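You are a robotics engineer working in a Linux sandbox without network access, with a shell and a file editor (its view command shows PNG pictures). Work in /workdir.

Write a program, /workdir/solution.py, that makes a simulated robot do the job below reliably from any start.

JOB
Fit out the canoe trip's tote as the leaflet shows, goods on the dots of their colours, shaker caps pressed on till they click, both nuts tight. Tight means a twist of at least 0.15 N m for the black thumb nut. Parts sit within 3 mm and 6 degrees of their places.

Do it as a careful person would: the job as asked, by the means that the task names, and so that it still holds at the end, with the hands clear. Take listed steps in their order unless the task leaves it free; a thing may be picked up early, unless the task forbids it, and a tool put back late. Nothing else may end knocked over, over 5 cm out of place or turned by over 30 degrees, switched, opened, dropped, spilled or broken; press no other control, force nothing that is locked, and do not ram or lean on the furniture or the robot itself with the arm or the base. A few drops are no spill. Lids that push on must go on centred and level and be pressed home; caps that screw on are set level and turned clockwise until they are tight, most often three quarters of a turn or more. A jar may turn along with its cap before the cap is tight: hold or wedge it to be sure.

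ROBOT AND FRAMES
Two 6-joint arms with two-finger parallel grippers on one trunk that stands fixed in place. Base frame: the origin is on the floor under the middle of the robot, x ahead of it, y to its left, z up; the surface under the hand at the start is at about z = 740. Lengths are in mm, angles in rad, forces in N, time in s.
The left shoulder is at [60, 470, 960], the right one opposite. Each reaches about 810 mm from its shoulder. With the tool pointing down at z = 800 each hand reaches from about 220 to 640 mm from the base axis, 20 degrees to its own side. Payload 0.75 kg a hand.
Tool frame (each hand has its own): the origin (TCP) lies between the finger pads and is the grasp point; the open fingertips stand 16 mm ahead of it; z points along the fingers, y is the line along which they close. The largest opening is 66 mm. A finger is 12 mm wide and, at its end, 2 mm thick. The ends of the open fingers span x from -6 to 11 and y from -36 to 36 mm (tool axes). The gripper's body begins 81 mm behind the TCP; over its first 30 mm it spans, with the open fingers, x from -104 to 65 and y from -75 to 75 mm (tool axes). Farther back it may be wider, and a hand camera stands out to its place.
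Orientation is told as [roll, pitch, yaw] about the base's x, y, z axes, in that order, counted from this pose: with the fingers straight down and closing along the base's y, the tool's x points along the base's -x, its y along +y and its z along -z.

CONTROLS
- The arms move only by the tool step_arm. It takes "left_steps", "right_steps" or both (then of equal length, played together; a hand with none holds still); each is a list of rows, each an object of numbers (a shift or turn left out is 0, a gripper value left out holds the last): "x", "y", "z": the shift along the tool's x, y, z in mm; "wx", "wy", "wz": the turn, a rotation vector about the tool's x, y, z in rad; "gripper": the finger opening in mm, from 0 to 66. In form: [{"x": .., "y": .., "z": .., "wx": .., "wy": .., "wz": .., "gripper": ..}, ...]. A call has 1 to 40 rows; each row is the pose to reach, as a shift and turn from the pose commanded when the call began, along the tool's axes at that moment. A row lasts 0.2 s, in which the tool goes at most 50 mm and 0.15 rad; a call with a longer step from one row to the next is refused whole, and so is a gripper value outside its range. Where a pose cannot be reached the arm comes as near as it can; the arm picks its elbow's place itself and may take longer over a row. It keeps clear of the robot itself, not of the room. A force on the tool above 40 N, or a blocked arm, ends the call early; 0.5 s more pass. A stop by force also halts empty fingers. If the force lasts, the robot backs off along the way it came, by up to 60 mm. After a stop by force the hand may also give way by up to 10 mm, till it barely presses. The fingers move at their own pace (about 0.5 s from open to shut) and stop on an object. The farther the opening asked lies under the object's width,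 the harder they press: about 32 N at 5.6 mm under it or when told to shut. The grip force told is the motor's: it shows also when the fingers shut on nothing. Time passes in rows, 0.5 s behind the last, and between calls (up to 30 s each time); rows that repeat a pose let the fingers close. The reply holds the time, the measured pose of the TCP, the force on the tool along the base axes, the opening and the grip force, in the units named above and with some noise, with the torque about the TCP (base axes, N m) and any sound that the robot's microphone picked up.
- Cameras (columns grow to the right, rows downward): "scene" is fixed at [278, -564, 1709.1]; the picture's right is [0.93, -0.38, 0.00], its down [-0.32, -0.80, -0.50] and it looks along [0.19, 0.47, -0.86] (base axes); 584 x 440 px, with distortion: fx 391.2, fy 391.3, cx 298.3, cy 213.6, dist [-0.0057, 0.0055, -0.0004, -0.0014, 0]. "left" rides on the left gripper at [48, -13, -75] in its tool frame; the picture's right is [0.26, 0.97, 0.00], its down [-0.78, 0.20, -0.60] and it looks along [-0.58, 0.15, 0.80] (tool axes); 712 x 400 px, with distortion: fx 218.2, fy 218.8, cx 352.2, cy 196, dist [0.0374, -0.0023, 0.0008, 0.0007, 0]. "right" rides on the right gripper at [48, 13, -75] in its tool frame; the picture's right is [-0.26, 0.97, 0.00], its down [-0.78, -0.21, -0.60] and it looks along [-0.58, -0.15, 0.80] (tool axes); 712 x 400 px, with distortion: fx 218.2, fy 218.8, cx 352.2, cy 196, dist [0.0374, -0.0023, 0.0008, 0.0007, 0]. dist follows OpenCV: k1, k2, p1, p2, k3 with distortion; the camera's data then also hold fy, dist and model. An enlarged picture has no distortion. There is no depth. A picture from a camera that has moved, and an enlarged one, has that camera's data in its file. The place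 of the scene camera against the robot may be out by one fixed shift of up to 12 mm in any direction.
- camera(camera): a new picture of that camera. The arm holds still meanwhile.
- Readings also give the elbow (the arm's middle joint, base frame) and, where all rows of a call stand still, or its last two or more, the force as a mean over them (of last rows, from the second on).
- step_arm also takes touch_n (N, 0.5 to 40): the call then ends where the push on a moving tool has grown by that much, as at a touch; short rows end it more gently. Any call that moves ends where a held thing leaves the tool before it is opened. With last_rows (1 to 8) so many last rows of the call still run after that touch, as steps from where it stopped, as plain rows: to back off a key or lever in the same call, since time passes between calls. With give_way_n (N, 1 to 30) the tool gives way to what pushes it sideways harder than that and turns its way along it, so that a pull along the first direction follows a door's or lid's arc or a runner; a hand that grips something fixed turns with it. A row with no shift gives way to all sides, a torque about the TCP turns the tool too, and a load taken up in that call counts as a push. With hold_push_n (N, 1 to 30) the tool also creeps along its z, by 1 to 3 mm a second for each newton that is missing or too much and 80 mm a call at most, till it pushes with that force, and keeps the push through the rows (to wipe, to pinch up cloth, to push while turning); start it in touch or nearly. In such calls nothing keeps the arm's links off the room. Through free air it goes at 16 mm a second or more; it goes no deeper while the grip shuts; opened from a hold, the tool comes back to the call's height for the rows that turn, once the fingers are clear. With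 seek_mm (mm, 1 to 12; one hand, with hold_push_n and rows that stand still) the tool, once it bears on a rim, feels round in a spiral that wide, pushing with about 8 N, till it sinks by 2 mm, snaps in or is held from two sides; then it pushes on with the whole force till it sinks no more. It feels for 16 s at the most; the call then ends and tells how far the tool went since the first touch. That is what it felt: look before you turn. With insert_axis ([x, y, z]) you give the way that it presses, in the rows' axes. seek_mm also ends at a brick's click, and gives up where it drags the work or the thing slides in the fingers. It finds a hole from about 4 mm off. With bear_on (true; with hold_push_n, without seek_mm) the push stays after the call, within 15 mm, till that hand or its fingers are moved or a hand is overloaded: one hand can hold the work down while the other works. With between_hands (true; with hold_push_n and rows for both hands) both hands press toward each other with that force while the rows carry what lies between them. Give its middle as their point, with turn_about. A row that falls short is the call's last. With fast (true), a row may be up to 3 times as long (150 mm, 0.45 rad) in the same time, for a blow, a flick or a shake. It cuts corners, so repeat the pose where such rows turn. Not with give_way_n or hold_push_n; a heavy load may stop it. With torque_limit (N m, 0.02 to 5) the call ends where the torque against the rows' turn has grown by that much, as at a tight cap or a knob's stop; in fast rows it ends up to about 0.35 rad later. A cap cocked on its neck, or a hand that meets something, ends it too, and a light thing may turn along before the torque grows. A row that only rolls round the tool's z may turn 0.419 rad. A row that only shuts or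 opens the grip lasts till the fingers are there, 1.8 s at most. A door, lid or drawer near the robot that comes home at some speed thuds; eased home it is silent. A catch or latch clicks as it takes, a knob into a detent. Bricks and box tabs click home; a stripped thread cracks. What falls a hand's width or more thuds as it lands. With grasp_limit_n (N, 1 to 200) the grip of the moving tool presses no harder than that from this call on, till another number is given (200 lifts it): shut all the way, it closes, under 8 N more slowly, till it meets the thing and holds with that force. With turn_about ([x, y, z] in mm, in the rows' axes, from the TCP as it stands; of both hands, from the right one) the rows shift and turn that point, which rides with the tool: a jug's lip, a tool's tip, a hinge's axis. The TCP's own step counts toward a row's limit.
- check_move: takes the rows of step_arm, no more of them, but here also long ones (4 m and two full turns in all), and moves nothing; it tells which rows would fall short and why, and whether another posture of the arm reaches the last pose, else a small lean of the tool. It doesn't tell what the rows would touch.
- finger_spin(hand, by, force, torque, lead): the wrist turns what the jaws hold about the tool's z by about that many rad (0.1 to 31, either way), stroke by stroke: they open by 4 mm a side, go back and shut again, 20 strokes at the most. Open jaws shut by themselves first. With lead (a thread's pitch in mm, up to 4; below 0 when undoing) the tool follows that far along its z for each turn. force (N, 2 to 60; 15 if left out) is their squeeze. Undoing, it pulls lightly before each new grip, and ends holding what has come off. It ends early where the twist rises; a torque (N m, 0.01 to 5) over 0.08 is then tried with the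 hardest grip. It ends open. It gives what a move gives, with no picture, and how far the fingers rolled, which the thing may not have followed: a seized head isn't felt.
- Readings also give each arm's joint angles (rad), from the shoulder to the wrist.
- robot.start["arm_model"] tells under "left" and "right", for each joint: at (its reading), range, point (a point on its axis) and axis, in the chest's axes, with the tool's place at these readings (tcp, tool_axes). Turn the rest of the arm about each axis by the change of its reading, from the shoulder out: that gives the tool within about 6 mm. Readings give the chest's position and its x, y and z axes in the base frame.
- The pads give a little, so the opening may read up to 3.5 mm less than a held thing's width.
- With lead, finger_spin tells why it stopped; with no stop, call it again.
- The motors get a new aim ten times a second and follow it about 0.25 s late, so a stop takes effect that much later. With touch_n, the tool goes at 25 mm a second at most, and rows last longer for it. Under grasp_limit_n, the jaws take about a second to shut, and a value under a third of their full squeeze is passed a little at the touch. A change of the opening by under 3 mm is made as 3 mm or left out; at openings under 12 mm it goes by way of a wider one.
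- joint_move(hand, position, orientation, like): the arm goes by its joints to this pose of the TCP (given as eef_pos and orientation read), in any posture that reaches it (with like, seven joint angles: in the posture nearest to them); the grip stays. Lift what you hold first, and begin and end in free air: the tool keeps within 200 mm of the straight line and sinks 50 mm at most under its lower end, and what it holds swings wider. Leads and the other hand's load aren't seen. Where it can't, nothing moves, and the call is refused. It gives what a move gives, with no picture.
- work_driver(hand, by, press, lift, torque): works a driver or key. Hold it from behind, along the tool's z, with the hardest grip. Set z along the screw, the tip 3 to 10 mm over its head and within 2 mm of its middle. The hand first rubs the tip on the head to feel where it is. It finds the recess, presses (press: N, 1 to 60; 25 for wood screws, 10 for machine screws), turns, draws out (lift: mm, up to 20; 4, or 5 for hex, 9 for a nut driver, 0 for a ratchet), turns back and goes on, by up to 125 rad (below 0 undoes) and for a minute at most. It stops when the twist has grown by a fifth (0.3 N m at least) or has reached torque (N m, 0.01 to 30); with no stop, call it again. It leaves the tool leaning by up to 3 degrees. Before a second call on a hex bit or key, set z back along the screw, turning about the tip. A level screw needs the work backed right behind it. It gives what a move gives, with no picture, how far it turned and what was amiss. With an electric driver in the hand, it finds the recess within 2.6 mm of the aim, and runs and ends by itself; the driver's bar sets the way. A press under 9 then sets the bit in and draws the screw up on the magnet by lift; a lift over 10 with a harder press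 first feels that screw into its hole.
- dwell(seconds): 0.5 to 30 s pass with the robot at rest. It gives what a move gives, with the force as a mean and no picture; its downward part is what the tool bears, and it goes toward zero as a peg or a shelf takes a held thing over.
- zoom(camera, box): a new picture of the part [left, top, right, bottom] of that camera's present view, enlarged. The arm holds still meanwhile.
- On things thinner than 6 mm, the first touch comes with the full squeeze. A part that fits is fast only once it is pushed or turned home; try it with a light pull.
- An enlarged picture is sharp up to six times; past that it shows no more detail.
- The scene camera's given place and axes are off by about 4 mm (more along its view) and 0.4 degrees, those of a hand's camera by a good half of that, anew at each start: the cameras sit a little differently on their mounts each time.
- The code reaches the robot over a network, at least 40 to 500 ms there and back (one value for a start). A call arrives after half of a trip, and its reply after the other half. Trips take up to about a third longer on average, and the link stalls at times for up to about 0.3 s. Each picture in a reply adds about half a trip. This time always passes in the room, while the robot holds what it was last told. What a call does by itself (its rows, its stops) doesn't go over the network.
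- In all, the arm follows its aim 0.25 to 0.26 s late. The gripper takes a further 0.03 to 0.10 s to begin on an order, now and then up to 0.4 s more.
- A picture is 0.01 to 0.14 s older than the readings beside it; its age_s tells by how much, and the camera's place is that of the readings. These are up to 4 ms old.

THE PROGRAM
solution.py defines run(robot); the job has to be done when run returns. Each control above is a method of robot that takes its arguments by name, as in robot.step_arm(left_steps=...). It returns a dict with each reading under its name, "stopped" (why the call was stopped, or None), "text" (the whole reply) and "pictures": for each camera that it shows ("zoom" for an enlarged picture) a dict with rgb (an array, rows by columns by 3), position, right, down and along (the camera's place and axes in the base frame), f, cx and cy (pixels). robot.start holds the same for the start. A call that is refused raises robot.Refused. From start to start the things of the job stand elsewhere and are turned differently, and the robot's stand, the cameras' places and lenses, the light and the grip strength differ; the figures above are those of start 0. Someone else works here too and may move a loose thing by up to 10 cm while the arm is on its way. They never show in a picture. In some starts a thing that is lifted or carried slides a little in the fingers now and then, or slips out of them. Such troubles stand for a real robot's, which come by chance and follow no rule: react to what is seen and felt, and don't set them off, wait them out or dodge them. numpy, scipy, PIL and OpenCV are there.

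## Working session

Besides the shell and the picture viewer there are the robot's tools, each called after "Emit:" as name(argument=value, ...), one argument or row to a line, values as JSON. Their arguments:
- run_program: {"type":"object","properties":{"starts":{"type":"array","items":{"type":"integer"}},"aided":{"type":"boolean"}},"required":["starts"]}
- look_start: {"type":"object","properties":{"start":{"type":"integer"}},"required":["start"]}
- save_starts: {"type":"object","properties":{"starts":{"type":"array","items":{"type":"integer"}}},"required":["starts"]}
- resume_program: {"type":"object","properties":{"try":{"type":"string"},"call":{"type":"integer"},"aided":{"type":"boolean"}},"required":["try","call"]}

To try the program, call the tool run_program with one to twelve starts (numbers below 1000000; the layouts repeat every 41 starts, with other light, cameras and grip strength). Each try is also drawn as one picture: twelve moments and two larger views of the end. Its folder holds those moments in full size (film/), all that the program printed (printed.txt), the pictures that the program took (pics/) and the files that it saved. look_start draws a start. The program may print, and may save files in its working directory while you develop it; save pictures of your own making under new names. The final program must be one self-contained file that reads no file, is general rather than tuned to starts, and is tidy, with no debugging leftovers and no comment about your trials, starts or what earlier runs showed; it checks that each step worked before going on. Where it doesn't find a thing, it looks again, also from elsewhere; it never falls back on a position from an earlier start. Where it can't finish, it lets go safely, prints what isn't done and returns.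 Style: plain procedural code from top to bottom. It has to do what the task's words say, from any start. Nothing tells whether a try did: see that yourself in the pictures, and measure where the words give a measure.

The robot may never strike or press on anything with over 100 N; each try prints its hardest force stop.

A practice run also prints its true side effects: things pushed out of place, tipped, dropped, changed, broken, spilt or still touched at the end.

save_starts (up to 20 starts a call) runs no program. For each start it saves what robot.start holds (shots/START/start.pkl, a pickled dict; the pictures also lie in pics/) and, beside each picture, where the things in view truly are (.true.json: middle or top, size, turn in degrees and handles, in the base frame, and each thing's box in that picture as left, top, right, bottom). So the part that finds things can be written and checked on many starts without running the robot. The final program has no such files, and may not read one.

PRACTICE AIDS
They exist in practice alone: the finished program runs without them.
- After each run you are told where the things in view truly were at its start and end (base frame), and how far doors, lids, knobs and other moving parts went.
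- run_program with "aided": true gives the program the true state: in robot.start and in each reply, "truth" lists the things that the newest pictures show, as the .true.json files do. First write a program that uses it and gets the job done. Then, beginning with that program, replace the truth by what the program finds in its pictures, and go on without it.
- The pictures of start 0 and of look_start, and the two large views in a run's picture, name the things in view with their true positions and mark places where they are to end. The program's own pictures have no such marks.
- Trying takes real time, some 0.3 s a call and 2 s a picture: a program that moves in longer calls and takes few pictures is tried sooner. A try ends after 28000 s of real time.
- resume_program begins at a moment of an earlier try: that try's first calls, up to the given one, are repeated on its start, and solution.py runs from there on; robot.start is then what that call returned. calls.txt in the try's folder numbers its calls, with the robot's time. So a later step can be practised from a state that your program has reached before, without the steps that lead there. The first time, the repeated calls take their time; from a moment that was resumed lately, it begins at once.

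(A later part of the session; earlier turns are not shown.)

```bash
cd /workdir/dev; cat src/08_plan.py
```

```text
# ---------------------------------------------------------------- choosing grips

# For each kind: the places along it and the heights at which the fingers may pinch it, its width there, its top,
# and how high over its seat in the tote it is clear of all around.
HOLDS = {
    "long divider": ((-46, -33, -20, 20, 33, 46), (42,), 5.0, 60.0, 58.0),
    "short divider": ((-44, -36, -28, -21, 21, 28, 36, 44), (42, 49), 5.0, 60.0, 75.0),
    "bar": ((-80, -50, -25, 0, 25, 50, 80), (9.5,), 24.0, 16.0, 41.0),
    "flask": ((0,), (66, 76), 48.6, 114.0, 72.0),
    "tin": ((0,), (66, 76), 46.6, 95.0, 72.0),
    "shaker": ((0,), (60, 67), 47.8, 84.0, 72.0),
    "capped shaker": ((0,), (60, 67, 80), 47.8, 89.0, 72.0),
    "cap": ((0,), (10,), 47.6, 14.0, 35.0),
    "nut": ((0,), (11,), 27.3, 14.4, 30.0),
}
LEANS = np.radians([0, 6, 12, 18, 24, 30, 36, 42, 48, 51, 54, 57, 60, 63, 66])
APPROACH = 55.0


def grip_at(x, z, lean, aside=1.5, cant=0.0):
    """The tool's pose in a thing's frame when the ends of the fingers pinch the point (x, 0, z)."""
    return pose((x, 0, z), rot_x(cant) @ pointing_down(0.0, lean)) @ pose((-aside, 0, -10))


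def grips_of(kind):
    """The ways to hold an upright thing, with their costs, the best first.

    The bar may be held canted; the long divider is best held so that the palm lies midway between the studs.
    """
    places, heights = HOLDS[kind][:2]
    grips, best = [], -20.0 if kind == "long divider" else 0.0
    for lean, x, z in itertools.product(np.unique([-LEANS, LEANS]), places, heights):
        for cant in (0.0, -0.2, 0.2) if kind == "bar" and abs(lean) < 0.5 else (0.0,):
            low = max(z, 2.0 + 6.5 * math.cos(lean) + 7 * abs(math.sin(lean))) + 12 * abs(cant)
            cost = (lean / 0.6) ** 2 + ((x - best) / 90) ** 2 + ((z - heights[0]) / 17) ** 4
            grips.append((cost + 10 * abs(cant), grip_at(x, low, lean, 0.0 if kind == "nut" else 1.5, cant)))
    return sorted(grips, key=lambda grip: grip[0])


def turns_of(kind):
    """The turns about its own axis after which a thing looks the same."""
    return [pose(axes=rot_z(turn)) for turn in np.radians(range(0, 360, 10 if kind in ROUND else 180))]


def site(thing, P, base, among=None):
    """A place on the table or on a base where a thing is taken or left; the fingers go straight up and down by rise."""
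    _, heights, width, top, high = HOLDS[thing["kind"]]
    snug = base is not None and base["kind"] != "rack"
    others = all_but(among or THINGS, thing)
    return {"thing": thing, "pose": P, "base": base, "stances": {}, "level": [],
            "opening": min(OPEN, width + (7 if snug else 20 if thing["kind"] in ROUND else 12)),
            "rise": high if snug else max(30.0, top - heights[0] + 22),
            "solids": solids_of(others), "finger solids": solids_of(all_but(others, *named("table")))}


def source_of(thing):
    return site(thing, thing["pose"], thing.get("on"))


def seat_site(thing, base, seat, among=None):
    """The place where a thing is to end; it has to get there in a hand that isn't canted, a nut in an upright one."""
    return dict(site(thing, base["pose"] @ seat, base, among), level=[0, 1] if thing["kind"] == "nut" else [1])


def room_at(place, hand, q):
    parts = arm_parts(hand, q, place["opening"])
    room = min(room_for(parts[2:3], place["solids"]), off_base(hand, q) - 4)
    return room if room < 0 else min(room, room_for(parts[:2], place["finger solids"]) + 2.5)


def strain(q, room):
    """The cost of a posture with a twisted wrist, with a low shoulder, or with little room around the hand."""
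    return 0.08 * max(0.0, 11 - room) + 0.02 * q[5] ** 2 + 0.03 * q[3] ** 2 + 10 * max(0.0, q[1] - 1.13)


def stances(place, hand, grip):
    """The turns of the thing about its axis at which the hand can work at the place with this grip, with costs."""
    key = hand, grip.tobytes()
    if key not in place["stances"]:
        found = place["stances"][key] = []
        fit_to_work = grip[2, 2] < -0.3 and (np.abs(grip[2, place["level"]]) < 0.08).all()
        for turn in turns_of(place["thing"]["kind"]) if fit_to_work else ():
            P = place["pose"] @ turn
            T = P @ grip
            if np.linalg.norm(apply(T, (0, 0, -WRIST_TO_TCP)) - SHOULDER[hand]) > 620:
                continue
            q, top = joints_for(hand, T, 0.08), joints_for(hand, shifted(T, place["rise"] * UP), 0.02)
            room = -1 if q is None or top is None or np.abs(q - top).max() > 0.9 else room_at(place, hand, q)
            if room > 4.5:
                found.append({"cost": strain(q, room) + 2 * max(0.0, 0.62 - top[2]), "pose": P, "q": q})
    return place["stances"][key]


def suits(places, hand, grip):
    """Whether the hand can work at one of the places with this grip, even if the grip comes out a little off."""
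    return any(all(stances(place, hand, shifted(grip, (x, 0, -2))) for x in (-2, 2)) for place in places)


def best_carry(source, target, limit=9.0, hands=HANDS):
    """The best hand, grip and stances for carrying a thing from one place to another; None if there is none."""
    best = None
    for cost, grip in grips_of(source["thing"]["kind"]):
        for hand in hands:
            if cost < limit and stances(source, hand, grip):
                for b in stances(target, hand, grip):
                    for a in stances(source, hand, grip):
                        total = cost + a["cost"] + b["cost"] + 0.03 * (a["q"][5] - b["q"][5]) ** 2
                        if total < limit:
                            limit = total
                            best = {"cost": total, "hand": hand, "grip": grip, "from": a, "to": b, "onto": target}
    return best


def any_grips(kind):
    """All ways to pinch a thing, with their costs and the width between the fingers.

    Besides the usual ones they come from any side; wooden things may be held across their height, by the fingertips.
    """
    _, heights, width, top, _ = HOLDS[kind]
    grips = [(cost, grip, width) for cost, grip in grips_of(kind)]
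    places = np.linspace(-1, 1, 12) * (SPANS[kind][0] - 12) if kind in SPANS else (0,)
    for lean, x in itertools.product(np.radians(range(-180, 180, 12)), places):
        cost = 4 + (x / 70) ** 2
        grips += [(cost + z / 40, grip_at(x, z, lean), width) for z in (top - heights[0], top / 2, heights[0])]
        for bite, face in itertools.product((2.0, 5.0), (-1, 1)) if kind in SPANS and abs(lean) < 1 else ():
            across = grip_at(x, 6.5 * math.cos(lean) + 7 * abs(math.sin(lean)) - bite, lean)
            grips.append((cost + 3 / bite, pose(top / 2 * UP, rot_x(face * math.pi / 2)) @ across, top))
    return grips


def pick_plan(thing, among=None, places=()):
    """The best hand and grip for a thing that lies askew, with the opening and the width; None if there is none.

    A grip that also suits one of the places is preferred.
    """
    place, turns, choices = site(thing, thing["pose"], None, among), turns_of(thing["kind"]), []
    for cost, grip, width in any_grips(thing["kind"]):
        for turn in turns:
            T = thing["pose"] @ turn @ grip
            if T[2, 2] < -0.4:
                choices.append((cost + 2 * math.acos(max(-1, -T[2, 2])) ** 2 + 3 * T[2, 1] ** 2, turn @ grip, width))
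    best, limit, itself = None, 14.0, solids_of([thing])
    for (cost, grip, width), hand in itertools.product(sorted(choices, key=lambda choice: choice[0]), HANDS):
        T, place["opening"] = thing["pose"] @ grip, min(OPEN, width + 14)
        path = [joints_for(hand, T @ pose((0, 0, -back)), 0.03) for back in (0, 25, APPROACH)] if cost < limit else []
        if path and all(q is not None for q in path):
            *tips, palm = hand_parts(hand, T, place["opening"])
            if (min(apply(tip["pose"], skin_of(tip))[:, 2].min() for tip in tips) > TABLE
                    and room_for([palm], itself) > 8):
                room = min(room_at(place, hand, q) for q in path)
                cost += strain(path[0], room)
                if room > 4 and cost < limit:
                    cost += 0 if not places or suits(places, hand, grip) else 3
                    if cost < limit:
                        best, limit = (hand, grip, place["opening"], width), cost
    return best


def can_take(thing, *without):
    """Whether a hand can lift the thing from where it is, if need be with some others gone."""
    among = all_but(THINGS, *without)
    place = site(thing, thing["pose"], thing.get("on"), among)
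    return (pick_plan(thing, among) if thing.get("askew") else best_carry(place, place)) is not None


def free_spots(thing):
    """Poses on the table where the thing would stand well clear of all others."""
    table, skin_points = named("table")[0]["pose"], skin_of(thing)
    yaws, room = ((0.0,), 24) if thing["kind"] in ROUND else (np.radians(range(0, 180, 30)), 16)
    solids = solids_of(all_but(THINGS, thing, *named("table")))
    spots = [table @ flat(x, y, yaw, 0.0) for x in range(45, 420, 25) for y in range(-575, 576, 25) for yaw in yaws]
    return [flat(*P[:2, 3], yaw_of(P)) for P in spots
            if on_table(apply(P, skin_points), 15, 430) and gap(apply(P, skin_points), solids) > room]


def perches():
    """Flat tops in the tote, on which a cap or a nut may wait for the other hand."""
    tops = {"capped shaker": (0,), "tin": (0,), "bar": (-50, 0, 50)}
    return [pose(apply(rider["pose"], (x, 0, HOLDS[rider["kind"]][3])))
            for rider in riders_of(named("tote")[0]) for x in tops.get(rider["kind"], ())]


def on_table(points, near, far):
    """Whether the points lie over the table, between these distances from its front edge."""
    x, y, _ = apply(inverse(named("table")[0]["pose"]), points).T
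    return x.min() > near and x.max() < far and np.abs(y).max() < 625


def meeting(giver, own, grip):
    """The posture, high over the table, in which a hand best offers what it holds to the other's grip; or None."""
    rng, taker, choices = np.random.default_rng(6), OTHER[giver], []
    for _ in range(1500):
        axes = Rotation.from_quat(rng.normal(size=4)).as_matrix()
        P = pose(rng.uniform((330, -90, 1000), (480, 90, 1100)), axes) @ pose(-(own[:3, 3] + grip[:3, 3]) / 2)
        qs = [joints_for(hand, P @ hold @ pose((0, 0, -back)), 0.15)
              for hand, hold in ((giver, own), (taker, grip)) for back in (0, APPROACH)]
        if all(q is not None for q in qs):
            choices.append((sum((q - (0.7, 0.3, 1.3, 0, 1.2, 0)) ** 2 @ (0.3, 1, 1, 1, 2, 0.15) for q in qs), qs))
    solids = solids_of(all_but(THINGS, ARMS[giver]["held"]))
    for _, (offer, _, take_it, come) in sorted(choices, key=lambda choice: choice[0])[:60]:
        giving = moving_parts(giver, offer)
        taking = [part for q in (take_it, come) for part in arm_parts(taker, q, OPEN)[2:]]
        if (min(room_for(giving + taking, solids), off_base(giver, offer), off_base(taker, come)) > 22
                and room_for(taking, solids_of(giving[2:4])) > 10):
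            return offer
    return None


def exchange_plan(giver, places):
    """The other hand's grip on what a hand holds, if possible one fit for one of the places, and where they meet."""
    thing, taker = ARMS[giver]["held"], OTHER[giver]
    own, opening = inverse(thing["in hand"]), min(OPEN, HOLDS[thing["kind"]][2] + 18)
    solids = solids_of(hand_parts(giver, own, ARMS[giver]["width"])
                       + fingers(own, min(OPEN, ARMS[giver]["width"] + 14)))
    choices = []
    for cost, grip in grips_of(thing["kind"]):
        for turn in turns_of(thing["kind"]):
            *tips, palm = hand_parts(taker, turn @ grip, opening)
            room = min(room_for(tips, solids) + 6, room_for([palm], solids))
            if room > 12:
                choices.append((cost + 0.15 * (FAR - room), grip, turn))
    choices.sort(key=lambda choice: choice[0])
    suited = (choice for choice in choices if suits(places, taker, choice[1]))
    for _, grip, turn in itertools.chain(itertools.islice(suited, 10), choices[:10]):
        offer = meeting(giver, own, turn @ grip)
        if offer is not None and route(giver, ARMS[giver]["aim"], offer):
            return turn @ grip, opening, offer
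    raise Trouble(f"the hands find no way to pass the {thing['name']} between them")


def nearest_hand(P):
    return "left" if P[1, 3] > 0 else "right"


def beyond(hand, P):
    """How far a place lies outside the ring in which the hand works upright."""
    distance = np.linalg.norm((P[:3, 3] - SHOULDER[hand])[:2])
    return max(0.0, distance - 555, 330 - distance)


def relay(source, spots, target, hand, limit):
    """The best carry to one of the first spots from which the hand can lift the thing and go on to any target."""
    best, tried = None, []
    for P in spots:
        if len(tried) < 12 and all(np.linalg.norm(P[:3, 3] - other[:3, 3]) > 45 for other in tried):
            tried.append(P)
            spot = site(source["thing"], P, named("tote")[0] if P[2, 3] > TABLE + WALL else None)
            onward = best_carry(spot, target or spot, limit, [hand])
            there = onward and best_carry(source, spot, (limit - onward["cost"]) / 0.6)
            if there:
                limit, best = 0.6 * there["cost"] + onward["cost"], there
    return best


def next_carry(thing, target):
    """The next carry toward a place: right to it, or to a spot on the table from which the hands manage better."""
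    source = source_of(thing)
    direct, first, second = best_carry(source, target), best_carry(source, source), best_carry(target, target)
    if (thing["kind"] not in ROUND or not first or not second
            or direct and direct["cost"] < 0.6 * first["cost"] + second["cost"] + 1):
        return direct
    slack = beyond(first["hand"], source["pose"])
    spots = free_spots(thing) + (perches() if thing["kind"] in ("cap", "nut") else [])
    spots.sort(key=lambda P: 2 * beyond(second["hand"], P) + max(0.0, beyond(first["hand"], P) - slack)
               + 0.1 * np.linalg.norm(P[:3, 3] - source["pose"][:3, 3]))
    shared = sorted(spots, key=lambda P: sum(beyond(hand, P) ** 2 for hand in HANDS))
    return (relay(source, spots, target, second["hand"], direct["cost"] - 0.8 if direct else 9.0) or direct
            or relay(source, shared, None, second["hand"], 9.0))
```

```bash
cd /workdir/dev; cat src/09_handle.py
```

```text
# ---------------------------------------------------------------- looking, taking and leaving

SLIDES = ([pose(axes=rot_y(turn)) for turn in np.radians(range(-28, 29, 4))]
          + [pose((x, 0, z), rot_y(turn))
             for x in (-5, 0, 5) for z in (-4, 0, 4, 8) for turn in (-0.1, 0, 0.1) if x or z])


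def corners_of(thing):
    return apply(thing["pose"], np.vstack(SHAPES[thing["kind"]]["corners"]))


def around(P, half, height):
    return apply(P, [(a * half, b * half, z) for a in (-1, 1) for b in (-1, 1) for z in (0, height)])


def level(thing):
    put(thing, flat(*thing["pose"][:2, 3], yaw_of(thing["pose"])))


def fit_standing(views, thing, doubt=2.5):
    """Fit a thing that stands on the table, with all that is on it; raises Trouble if it isn't there."""
    level(thing)
    group = [thing] + riders_of(thing)
    turn = 0.0 if thing["kind"] in ROUND else 0.3 * doubt
    entry = loose(thing, (doubt, doubt, 0.3 if thing["kind"] == "bar" else 0.8), (0.15, 0.15, turn))
    shares = fit(views, group, [entry])
    dbg('    fit', thing['name'], overall(shares), sum(n for _, n in shares), 'moved', six(inverse(entry['first']) @ thing['pose']))  #DBG
    if overall(shares) < 0.42:
        put(thing, entry["first"])
        raise Trouble(f"the {thing['name']} isn't where it was")


def fit_rider(views, thing):
    """Fit a thing by itself on the base on which it stands; returns the share of its edges that were found."""
    entry = loose(thing, (2, 2, 0.3), (0.2, 0.2, 0))
    share = overall(fit(views, [thing], [entry]))
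    dbg('    rider', thing['name'], share, thing['pose'][:3, 3] - entry['first'][:3, 3])  #DBG
    if share < 0.4:
        thing["pose"] = entry["first"]
    return share


def fit_held(views, hand, base=None):
    """Fit the thing in the hand, which may have slid in the fingers, and the one that it is going to.

    Returns the share of the held thing's edges that were found.
    """
    held, T = ARMS[hand]["held"], tool(hand)
    pinch, group = T @ pose((0, 0, 10)), [] if base is None else [base] + riders_of(base)
    first = held["pose"]

    def in_fingers():
        return loose(held, (1.5, 0.3, 1.5), (0.3, 1.5, 0.3), pinch)

    def fit_all():
        free = [in_fingers()] + [loose(view, 1.5, 0.3, T) for view in views if view["hand"] != hand]
        if base is not None:
            level(base)
            free.append(loose(base, (2, 2, 0.8), (0.15, 0.15, 0.6), pose((*T[:2, 3], TABLE))))
        shares = fit(views, [held] + group, free)
        dbg('    held', held['name'], np.array(shares[0]), overall(shares[1:]), 'slid', six(inverse(pinch) @ held['pose'] @ inverse(first) @ pinch), 'base', six(inverse(free[-1]['about']) @ free[-1]['item']['pose'] @ inverse(free[-1]['first']) @ free[-1]['about']))  #DBG
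        if base is not None and overall(shares[1:]) < 0.4:
            put(base, free[-1]["first"])
            raise Trouble(f"the {base['name']} isn't where it was")
        return overall(shares[:1])

    def best_of(poses):
        tries = []
        for held["pose"] in poses:
            tries.append((overall(fit(views, [held], [in_fingers()])), held["pose"]))
        return max(tries, key=lambda entry: entry[0])

    share = fit_all()
    if share < 0.6 or len(views) > 1 and share < 0.75:
        tries = [(share + 0.1, held["pose"])]
        room = HOLDS[held["kind"]][3] - apply(inverse(first), pinch[:3, 3])[2]
        sunk = best_of([first @ pose(-depth * UP) for depth in np.arange(0, max(room, 0) + 5, 3.0)])[1]
        for start in (first, sunk):
            tries.append(best_of([pinch @ slide @ inverse(pinch) @ start for slide in SLIDES]))
        held["pose"] = max(tries, key=lambda entry: entry[0])[1]
        share = fit_all()
    held["in hand"] = inverse(T) @ held["pose"]
    return share


def check_held(views, hand, base):
    if fit_held(views, hand, base) < 0.4:
        raise Trouble(f"the {ARMS[hand]['held']['name']} doesn't show in the fingers")


def watch(hand, points, toward, distance=280.0):
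    """Move a free hand to where its camera sees as many of the points as it can, looking roughly along toward."""
    rng, middle, stands = np.random.default_rng(4), points.mean(0), []
    solids, blinds = obstacles(hand), solids_of(THINGS + other_arm(hand), -0.6)
    for _ in range(500):
        yaw, pitch = rng.uniform(-math.pi, math.pi), rng.uniform(0.5, 1.3)
        sight = math.cos(pitch) * heading(yaw) - math.sin(pitch) * UP
        eye = middle - sight * distance * rng.uniform(0.8, 1.5)
        T = lookout(hand, middle, eye, yaw + rng.normal() * 0.6)
        q = joints_for(hand, T, 0.1)
        if q is not None and T[2, 3] > TABLE + 190 and T[2, 2] < -0.45:
            view = wide_view(hand, T)
            seen = (in_frame(view, project(view, points), 20) & ~hidden(points, eye, blinds)
                    & ~hidden(points, eye, solids_of(fingers(T, OPEN), 2.0)))
            stands.append((3 * seen.mean() + abs(sight @ toward) - np.linalg.norm(eye - middle) / distance, q))
    open_wide(hand)
    stands = [q for _, q in sorted(stands, key=lambda stand: -stand[0])
              if room_for(moving_parts(hand, q), solids) >= FAR]
    for q in stands[:6]:
        legs = route(hand, ARMS[hand]["aim"], q)
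        if legs:
            return follow(hand, legs)
    raise Trouble(f"the {hand} hand finds no place to look from")


def open_wide(hand):
    if ARMS[hand]["width"] < OPEN - 3:
        set_fingers(hand, OPEN)


def look_before_grasp(thing, hand):
    views = [snap(hand, corners_of(thing), 15)]
    if thing.get("askew"):
        first, tries = thing["pose"], []
        for wide in (3.5, 6.0, 10.0):
            thing["pose"] = first
            shares = [overall(fit_askew(views, thing, doubt)) for doubt in (wide, 1.0)]
            tries.append((shares[-1] - 0.015 * wide, thing["pose"]))
        share, thing["pose"] = max(tries, key=lambda entry: entry[0])
        shows = share > 0.36
        dbg('    askew fit', np.array([s for s, _ in tries]), six(inverse(first) @ thing['pose']))  #DBG
    else:
        fit_standing(views, thing.get("on") or thing)
        shows = not thing.get("on") or fit_rider(views, thing) >= 0.25 or thing["kind"] not in ROUND
    if not shows:
        thing["on"] = None
        raise Trouble(f"the {thing['name']} isn't where it was")


def grasp(thing, hand, grip, opening, rise, width):
    """Look at the thing and grip it where it is that wide, from right above or, if it is askew, along the fingers."""
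    arm, way = ARMS[hand], -(thing["pose"] @ grip)[:3, 2] if thing.get("askew") else UP
    travel(hand, posture(hand, shifted(thing["pose"] @ grip, rise * way)))
    open_wide(hand)
    look_before_grasp(thing, hand)
    P, T = thing["pose"], thing["pose"] @ grip
    if opening < OPEN - 3:
        set_fingers(hand, opening)
    if thing.get("askew"):
        glide(hand, shifted(T, 0.7 * rise * way))
    glide(hand, shifted(T, 12 * way))
    settle(hand, T, [(0, 0, 10)], 0.6 if thing["kind"] == "nut" else 1.0, way)
    close_on(hand, width)
    dbg('  gripped', thing['name'], arm['width'], six(inverse(T) @ tool(hand)))  #DBG
    if abs(arm["width"] + 1.2 - width) > 3.0:
        set_fingers(hand, opening)
        glide(hand, shifted(T, rise * way))
        raise Trouble(f"the {thing['name']} isn't in the fingers")
    seat = inverse(tool(hand)) @ P
    thing["in hand"] = shifted(seat, (0, -(seat @ grip @ (0, 0, 10, 1))[1], 0))
    arm["held"], ARMS[OTHER[hand]]["held"] = thing, None


def take(thing, plan):
    """Grip the thing as planned, and lift it."""
    hand, place = plan["hand"], source_of(thing)
    thing["pose"] = plan["from"]["pose"]
    grasp(thing, hand, plan["grip"], place["opening"], place["rise"], HOLDS[thing["kind"]][2])
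    thing.update(home=(thing["pose"], thing.get("on")), on=None)
    lift(hand, place["rise"])


def lift(hand, rise):
    """Take the fingers straight up; at the end of the arm's reach the hand leans for it."""
    path = [raised(hand, ARMS[hand]["q"], height) for height in np.linspace(0, rise, 2 + int(rise / 10))[1:]]
    path = [q for q in path if q is not None]
    if path and not sweep(hand, path, 15.0):
        raise Trouble(f"the {hand} hand was stopped on its way up")


def let_go(hand, opening, rise):
    """Open the fingers and lift them straight off the thing."""
    ARMS[hand]["held"] = None
    set_fingers(hand, min(OPEN, opening))
    lift(hand, rise)


def over(hand, P, height):
    """The tool pose that holds the thing in the hand that high over the pose P."""
    return shifted(P @ inverse(ARMS[hand]["held"]["in hand"]), height * UP)


def hover(hand, P, height, marks, within):
    """Bring the held thing that high over P, with its marks right to within that much sideways."""
    settle(hand, over(hand, P, height), apply(ARMS[hand]["held"]["in hand"], marks), within)


def lower(hand, P, height, pace=6.0):
    """Push the held thing down to that height over P; returns how far over P it got."""
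    if not glide(hand, over(hand, P, height), pace, pressing=True):
        raise Trouble(f"the {hand} hand was stopped on its way down")
    dbg('    lower', height, six(inverse(P) @ ARMS[hand]['held']['pose']), ARMS[hand]['force'])  #DBG
    return ARMS[hand]["held"]["pose"][2, 3] - P[2, 3]


def off_by(thing, P, marks=((0, 0, 0),)):
    """How far the thing's marks lie from their places, sideways and in height."""
    miss = apply(thing["pose"], marks) - apply(P, marks)
    return np.linalg.norm(miss[:, :2], axis=1).max(), np.abs(miss[:, 2]).max()


def stand(hand, P, within):
    """Stand the held thing down at P; it is lifted and set down again while it lands too far off."""
    for attempt in range(5):
        hover(hand, P, 3, [(0, 0, 0)], 0.7 * within)
        height = lower(hand, P, -2.5, 4.0)
        if height > 4.0:
            raise Trouble(f"the {ARMS[hand]['held']['name']} doesn't go down")
        if off_by(ARMS[hand]["held"], P)[0] < within * (1 + 0.15 * attempt):
            return


def enter(hand, P, mouth, ends):
    """Feed the held thing into guides that begin at the height mouth; returns whether it went in."""
    for _ in range(5):
        hover(hand, P, mouth + 3, ends, 0.6)
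        if lower(hand, P, mouth - 7, 2.0) < mouth - 4.5:
            return True
    return False


def leave(hand, P, base):
    """Let go of the held thing, which stands at about P."""
    thing = ARMS[hand]["held"]
    thing.update(on=base, pose=pose((*thing["pose"][:2, 3], P[2, 3]), P[:3, :3]))
    place = source_of(thing)
    let_go(hand, place["opening"], place["rise"])


def set_down(hand, P, base):
    """Stand the held thing at P, on the table or on a base."""
    thing = ARMS[hand]["held"]
    travel(hand, posture(hand, over(hand, P, site(thing, P, base)["rise"])))
    fit_held([snap(hand, corners_of(thing), 15)], hand)
    if "divider" in thing["kind"]:
        enter(hand, P, 14, [(-50, 0, 0), (50, 0, 0)])
    else:
        hover(hand, P, 6, [(0, 0, 0)], 1.5)
    lower(hand, P, -3, 3.0)
    leave(hand, P, base)


def hand_over(giver, places):
    """Pass the held thing to the other hand."""
    thing = ARMS[giver]["held"]
    grip, opening, offer = exchange_plan(giver, places)
    dbg('hand over', giver, thing['name'], six(inverse(thing['in hand'])), six(grip), offer)  #DBG
    travel(giver, offer)
    check_held([snap(giver, corners_of(thing), 15)], giver, None)
    thing["askew"] = True
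    grasp(thing, OTHER[giver], grip, opening, APPROACH, HOLDS[thing["kind"]][2])
    set_fingers(giver, min(OPEN, ARMS[giver]["width"] + 14))
    glide(giver, aimed(giver) @ pose((0, 0, -APPROACH)), 10.0)
    park(giver)


def bring_round(hand, places):
    """Pass the held thing from hand to hand till the grip suits one of the places; returns hand, pose and base."""
    thing = ARMS[hand]["held"]
    for passes in range(4):
        if passes:
            hand_over(hand, places)
            hand = OTHER[hand]
        check_held([snap(hand, corners_of(thing), 15)], hand, None)
        for place in places:
            found = stances(place, hand, inverse(thing["in hand"]))
            if found:
                thing["askew"] = False
                return hand, min(found, key=lambda stance: stance["cost"])["pose"], place["base"]
    raise Trouble(f"no grip on the {thing['name']} suits its place")


def put_back(hand):
    """Stand the held thing where it was taken, or else on the nearest free spot that a hand reaches."""
    thing = ARMS[hand]["held"]
    places = [thing["home"]] if "home" in thing and has_room(thing, thing["home"][0]) else []
    if "divider" not in thing["kind"]:
        spots = sorted(free_spots(thing), key=lambda P: np.linalg.norm(P[:3, 3] - thing["pose"][:3, 3]))
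        places += [(P, None) for P in spots[::2]]
    set_down(*bring_round(hand, [site(thing, P, base) for P, base in places]))


def lay_down(hand):
    """Lower the held thing, as it is, till it or the hand is about to touch, and let go of it."""
    solids, path = obstacles(hand), [ARMS[hand]["aim"]]
    for depth in range(3, 450, 3):
        q = joints_for(hand, shifted(aimed(hand), -depth * UP), -0.07)
        if q is None or room_for(moving_parts(hand, q), solids) < 1:
            break
        path.append(q)
    sweep(hand, path, 10.0)
    let_go(hand, ARMS[hand]["width"] + 12, 40)


def free_hands():
    """Put back what a hand still holds, and take both hands up and away."""
    for hand in HANDS:
        if ARMS[hand]["held"] is not None and ARMS[hand]["held"]["kind"] in HOLDS and ARMS[hand]["width"] > 2:
            try:
                put_back(hand)
            except Trouble as trouble:
                print(f"Mishap: {trouble}.")
                dbg('TROUBLE', trouble, [f.name for f in traceback.extract_tb(trouble.__traceback__)])  #DBG
            break
    for hand, arm in ARMS.items():
        if arm["held"] is not None and arm["held"]["kind"] in HOLDS:
            arm["held"]["askew"] = True
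            if arm["width"] > 2:
                lay_down(hand)
        arm["held"] = None
        if arm["width"] < OPEN - 3:
            set_fingers(hand, min(OPEN, arm["width"] + 10))
        higher = raised(hand, arm["q"], 60.0)
        if higher is not None and tool(hand)[2, 3] < TABLE + 230:
            sweep(hand, [higher], 15.0)
        open_wide(hand)
    try:
        park("left")
    except Trouble as trouble:
        print(f"Mishap: {trouble}.")
    for hand in HANDS[::-1]:
        park(hand)
```

```bash
cd /workdir/dev; cat src/10_arrange.py
```

```text
# ---------------------------------------------------------------- bringing the tote within reach

LOW = ("bar", "cap", "nut")


def off_tote(points, W):
    """How far the points stay from the tote at W, seen from above."""
    x, y, _ = np.abs(apply(inverse(W), points)).T
    return np.minimum(np.hypot(np.maximum(x - 139.5, 0), np.maximum(y - 73.5, 0)),
                      np.hypot(np.maximum(x - 153.5, 0), np.maximum(y - 13, 0))).min()


def in_the_way(thing, P, stops, spare=0.0):
    """Whether the thing at P would be touched by the tote on its way, or lie too near it for the hand in the end."""
    points = apply(P, skin_of(thing))
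    return (any(off_tote(points, W) < 14 + spare for W in stops[1:])
            or thing["kind"] in LOW and off_tote([P[:3, 3]], stops[-1]) < 66 + spare)


def stops_to(W):
    return [between(named("tote")[0]["pose"], W, t) for t in np.linspace(0, 1, 8)]


def blockers_of(stops):
    return [thing for thing in loose_things() if in_the_way(thing, thing["pose"], stops)]


def drag_grip(stops):
    """The hand and the grip on a long wall with which the tote can be slid through the stops, or None."""
    tote = named("tote")[0]
    solids = solids_of(all_but(THINGS, tote, *blockers_of(stops)))
    choices = [(lean, x, y, turn) for lean in np.radians(range(-30, 31, 10)) for x in (-95, -45, -20, 20, 45, 95)
               for y in (-68.5, 68.5) for turn in (0.0, math.pi)]
    for lean, x, y, turn in sorted(choices, key=lambda choice: choice[0] ** 2 + (choice[1] / 250) ** 2):
        grip = flat(x, y, turn, 0.0) @ grip_at(0, 40, lean)
        if gap(apply(grip, skin_of({"kind": "left palm"})), solids_of([dict(tote, pose=np.eye(4))])) < 8:
            continue
        for hand in HANDS:
            tools = [W @ grip for W in stops]
            tools = [shifted(tools[0], 60 * UP), *tools, shifted(tools[-1], 60 * UP)]
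            path = [joints_for(hand, T, 0.08) for T in tools]
            if (all(q is not None for q in path) and np.abs(np.diff(path, axis=0)).max() < 0.8
                    and all(min(room_for(arm_parts(hand, q, 30.0)[:3], solids), off_base(hand, q)) > 8 for q in path)):
                return hand, grip
    return None


def work_cost(W, sources, limit):
    """How awkward the hardest steps would be with the tote a little beyond W; more than limit if they can't be done."""
    tote = dict(named("tote")[0], pose=shifted(W, (6, 0, 0)))
    goods = [{"kind": kind, "pose": tote["pose"] @ pose(dot)} for (kind, *_), dot in zip(GOODS.values(), DOTS)]
    around_it = [tote] + named("leaflet")
    jobs = [("nut", flat(x, 0, 0, POST + 16)) for x in (-STUD_X, STUD_X)]
    jobs += [("short divider", flat(-np.sign(W[1, 0]) * PITCH, 0, math.pi / 2, FLOOR)),
             ("long divider", flat(0, 0, 0, FLOOR))]
    targets = [seat_site({"kind": kind}, tote, seat, around_it) for kind, seat in jobs + [("bar", flat(0, 0, 0, POST))]]
    targets += [seat_site(good, tote, pose(dot), around_it + goods)
                for good, dot in zip(goods, DOTS) if dot[1] * W[0, 1] > 0]
    total = 0.0
    for target in targets:
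        plan = best_carry(sources.get(target["thing"]["kind"], target), target, limit - total)
        if plan is None:
            return limit + 1
        total += plan["cost"]
    return total


def work_place():
    """The pose for the tote that makes the job easiest, counting the trouble of getting it there."""
    now, edge_x = named("tote")[0]["pose"], named("table")[0]["pose"][0, 3]
    square = math.copysign(math.pi / 2, yaw_of(now))
    fixed = np.vstack([apply(thing["pose"], skin_of(thing))
                       for thing in named("rack") + named("leaflet") + named("long divider")])
    sources = {name: source_of(named(name)[0]) for name in ("long divider", "short divider")}
    places = [flat(edge_x + x, y, square + turn) for x in range(95, 270, 20) for y in range(-70, 111, 20)
              for turn in np.radians((0, -12, -24, 12))]
    choices = [(0.4 * len(blockers_of(stops_to(now))), now)]
    for W in places:
        studs = apply(W, [(-STUD_X, 0, 0), (STUD_X, 0, 0)])
        if (max(min(np.linalg.norm((stud - SHOULDER[hand])[:2]) for hand in HANDS) for stud in studs) < 550
                and on_table(apply(W, skin_of({"kind": "tote"})), 15, 430)):
            stops = stops_to(W)
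            if all(off_tote(fixed, stop) > 10 for stop in stops[2:]):
                choices.append((0.5 + 0.4 * len(blockers_of(stops)) + np.linalg.norm(W[:3, 3] - now[:3, 3]) / 1000, W))
    limit, best = 9.0, None
    for bother, W in sorted(choices, key=lambda choice: choice[0] + np.linalg.norm(choice[1][:2, 3] - (390, 50)) / 100):
        cost = bother + work_cost(W, sources, limit - bother) if bother < limit else limit
        if cost < limit and (W is now or drag_grip(stops_to(W))):
            limit, best = cost, W
    if best is None:
        raise Trouble("there is no place for the tote where the hands reach all of it")
    dbg('work place', len(choices), limit, best[:2, 3], math.degrees(yaw_of(best)), best is now)  #DBG
    return best


def aside_plan(thing, stops, neighbours):
    """The best carry of a thing to a free spot out of the tote's way and far from the neighbours."""
    source, among = source_of(thing), [dict(named("tote")[0], pose=stops[-1])]
    target = seat_site(thing, among[0], flat(0, 0, z=POST), among)
    spots = [P for P in free_spots(thing) if not in_the_way(thing, P, stops, 8.0)
             and all(np.linalg.norm(P[:3, 3] - other["pose"][:3, 3]) > 250 for other in neighbours)]
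    spots.sort(key=lambda P: np.linalg.norm(P[:3, 3] - thing["pose"][:3, 3])
               + 5 * min(beyond(hand, P) for hand in HANDS))
    best, limit = None, 6.0
    for number, P in enumerate(spots[:80]):
        spot = site(thing, P, None)
        plan = best_carry(source, spot, limit - 0.02 * number)
        onward = plan and (best_carry(spot, target, limit - plan["cost"]) if thing["kind"] == "bar" else {"cost": 0.0})
        if onward:
            best, limit = plan, plan["cost"] + onward["cost"] + 0.02 * number
    if best is None:
        raise Trouble(f"there is no room to put the {thing['name']} aside")
    return best


def move_aside(thing, stops, *neighbours):
    plan = aside_plan(thing, stops, neighbours)
    dbg('aside', thing['name'], plan['hand'], plan['cost'], six(plan['grip']), six(plan['to']['pose']))  #DBG
    take(thing, plan)
    set_down(plan["hand"], plan["to"]["pose"], None)


def drag_tote(W):
    """Slide the tote over the table to W by one of its long walls."""
    tote = named("tote")[0]
    found = drag_grip(stops_to(W))
    if found is None:
        raise Trouble("no hand can slide the tote")
    hand, grip = found
    dbg('drag', hand, six(grip))  #DBG
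    grasp(tote, hand, grip, 30.0, 60.0, 10.0)
    path = [posture(hand, over(hand, stop, 1.5)) for stop in stops_to(W)]
    went = sweep(hand, path, 8.0) and sweep(hand, path[-1:], 4.0) and sweep(hand, path[-1:], 4.0)
    level(tote)
    dbg('   dragged to', six(inverse(W) @ tote['pose']), ARMS[hand]['force'])  #DBG
    let_go(hand, 36.0, 60.0)
    if not went:
        raise Trouble("the tote doesn't slide")
    watch(hand, apply(tote["pose"], DOTS), 0 * UP)
    view = snap(hand, corners_of(tote))
    which, places = find_dots(view, tote["pose"][:3, 3], 50, yaw_of(tote["pose"]) + np.radians(range(-24, 25, 4)))
    if len(which) >= 4:
        tote["pose"] = laid_on(DOTS[which], places)
    fit_standing([view], tote)
    dbg('   is at', six(inverse(W) @ tote['pose']))  #DBG


def arrange():
    """Bring the tote to where the hands reach all of it, and move aside what is in its way."""
    tote, W = named("tote")[0], work_place()
    for _ in range(10):
        goal = tote["pose"] if off_by(tote, W, [(-STUD_X, 0, 0), (STUD_X, 0, 0)])[0] < 10 else W
        blockers = blockers_of(stops_to(goal))
        hemmed = next((thing for thing in blockers if not can_take(thing)), None)
        if hemmed:
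            side = apply(inverse(tote["pose"]), hemmed["pose"][:3, 3])[1]
            goal = tote["pose"] @ pose((0, -math.copysign(20, side), 0))
            blockers = [thing for thing in blockers_of(stops_to(goal)) if off_tote(corners_of(thing), goal) < 6]
        if blockers:
            move_aside(blockers[0], stops_to(goal))
        elif goal is tote["pose"]:
            return
        else:
            drag_tote(goal)


# ---------------------------------------------------------------- bringing loose things within reach

def tip_grip(thing, hand):
    """The grip with the very fingertips that comes least short of a far thing's middle, and by how much."""
    place = source_of(thing)
    for short in range(10):
        for lean in np.radians(range(50, 70)):
            grip = pose((-short, 0, HOLDS[thing["kind"]][1][-1]), pointing_down(0.0, lean)) @ pose((-3, 0, -16))
            q = joints_for(hand, thing["pose"] @ grip)
            if q is not None and room_at(place, hand, q) > 4.5:
                return grip, short
    raise Trouble(f"no hand can reach the {thing['name']}")


def draw_nearer(thing):
    """Pinch a thing at the end of the arm's reach, and draw it in just over the table."""
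    hand, place = nearest_hand(thing["pose"]), source_of(thing)
    out = outward(hand, thing["pose"])
    thing["pose"] = flat(*thing["pose"][:2, 3], out)
    stands = [joints_for(hand, thing["pose"] @ grip_at(-back, HOLDS[thing["kind"]][3] + 25, 1.05))
              for back in range(0, 60, 5)]
    if all(q is None for q in stands):
        raise Trouble(f"no hand can reach the {thing['name']}")
    travel(hand, next(q for q in stands if q is not None))
    fit_standing([snap(hand, corners_of(thing), 15)], thing, 4.0)
    grip, short = tip_grip(thing, hand)
    dbg('tip grip', short, six(grip), thing['pose'][:3, 3])  #DBG
    grasp(thing, hand, grip, OPEN, place["rise"], math.sqrt(HOLDS[thing["kind"]][2] ** 2 - 4 * short ** 2))
    P = thing["pose"]
    thing["home"] = (P, None)
    for _ in range(9):
        nearer = shifted(P, -5 * heading(out))
        if (gap(apply(nearer, skin_of(thing)), place["finger solids"]) > 6
                and all(joints_for(hand, over(hand, nearer, height), -0.06) is not None for height in (-2, 6))):
            P = nearer
    lift(hand, 6)
    sweep(hand, [posture(hand, over(hand, P, 6))], 5.0)
    lower(hand, P, -2, 3.0)
    leave(hand, P, None)


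def look_closely(thing):
    """Look at a thing that has fallen from near, to tell its top from its foot and whether it is askew."""
    hand, middle = nearest_hand(thing["pose"]), middle_of(thing)
    park(OTHER[hand])
    points = apply(middle, 1.3 * (skin_of(thing)[::7] - HOLDS[thing["kind"]][3] / 2 * UP)) + 3 * UP
    watch(hand, points, middle[:3, 1] if "divider" in thing["kind"] else UP, 200.0)
    views = [snap(hand, corners_of(thing), 40)]
    starts, tries = [thing["pose"]] + [upside_down(thing)] * (thing["kind"] != "bar"), []
    if thing["name"] in GOODS and lies(thing):
        forget(thing)
        starts = [either_way(thing, thing["pose"], views)[1]]
        THINGS.append(thing)
    for thing["pose"] in starts:
        share, count = fit_askew(views, thing, 2.0)
        tries.append(((share - 0.3) * count, share, thing["pose"]))
        dbg('    closely', thing['name'], share, count, six(thing['pose']))  #DBG
    _, share, thing["pose"] = max(tries, key=lambda entry: entry[0])
    if share < 0.4:
        raise Trouble(f"the {thing['name']} isn't where it seemed to be")
    thing["askew"] = "divider" in thing["kind"] or tilt_of(thing["pose"]) > 0.06 or thing["pose"][2, 3] > TABLE + 4


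def pick_up(thing, places=()):
    """Lift a thing that lies askew, in whatever grip a hand can get on it; returns that hand."""
    for _ in range(4):
        plan = pick_plan(thing, None, places)
        if plan:
            hand, grip, opening, width = plan
            dbg('pick up', thing['name'], hand, six(grip), width, six(thing['pose'] @ grip))  #DBG
            grasp(thing, hand, grip, opening, APPROACH, width)
            lift(hand, 60)
            return hand
        make_way(thing)
    raise Trouble(f"no hand gets at the {thing['name']}")


def set_right():
    """Stand up again what has fallen over; a divider goes from where it lies right to its place."""
    for thing in loose_things():
        if thing.get("askew"):
            look_closely(thing)
        if thing.get("askew") and "divider" not in thing["kind"]:
            put_back(pick_up(thing))


def make_way(thing):
    """Where no hand can carry a thing: lay the bar elsewhere, move a neighbour aside, or draw the thing nearer.

    A wooden thing that is still hemmed in counts as askew from then on, so that any grip will do.
    """
    stops = stops_to(named("tote")[0]["pose"])
    if can_take(thing):
        if thing["kind"] != "bar":
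            raise Trouble(f"no hand can bring the {thing['name']} to its place")
        return move_aside(thing, stops)
    for other in all_but(loose_things(), thing):
        near = np.linalg.norm(other["pose"][:3, 3] - thing["pose"][:3, 3]) < 250
        if near and not other.get("askew") and can_take(other) and can_take(thing, other):
            return move_aside(other, stops, thing)
    if thing.get("on") or thing.get("askew"):
        raise Trouble(f"no hand can reach the {thing['name']}")
    if thing["kind"] in ROUND:
        return draw_nearer(thing)
    thing["askew"] = True


def fetch(thing, base, seat):
    """Bring the thing into a hand that can take it to its seat; returns that hand and the seat as turned for it."""
    for _ in range(7):
        target = seat_site(thing, base, seat)
        if thing.get("askew"):
            hand, P, _ = bring_round(pick_up(thing, [target]), [target])
            return hand, inverse(base["pose"]) @ P
        plan = next_carry(thing, target)
        if plan is None:
            make_way(thing)
            continue
        dbg('plan', thing['name'], plan['hand'], plan['cost'], 180 - math.degrees(tilt_of(plan['grip'])), plan['onto'] is not target, plan['to']['pose'][:3, 3])  #DBG
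        turned = inverse(base["pose"]) @ plan["to"]["pose"]
        take(thing, plan)
        if plan["onto"] is target:
            return plan["hand"], turned
        set_down(plan["hand"], plan["to"]["pose"], plan["onto"]["base"])
    raise Trouble(f"the {thing['name']} doesn't get to its place")
```

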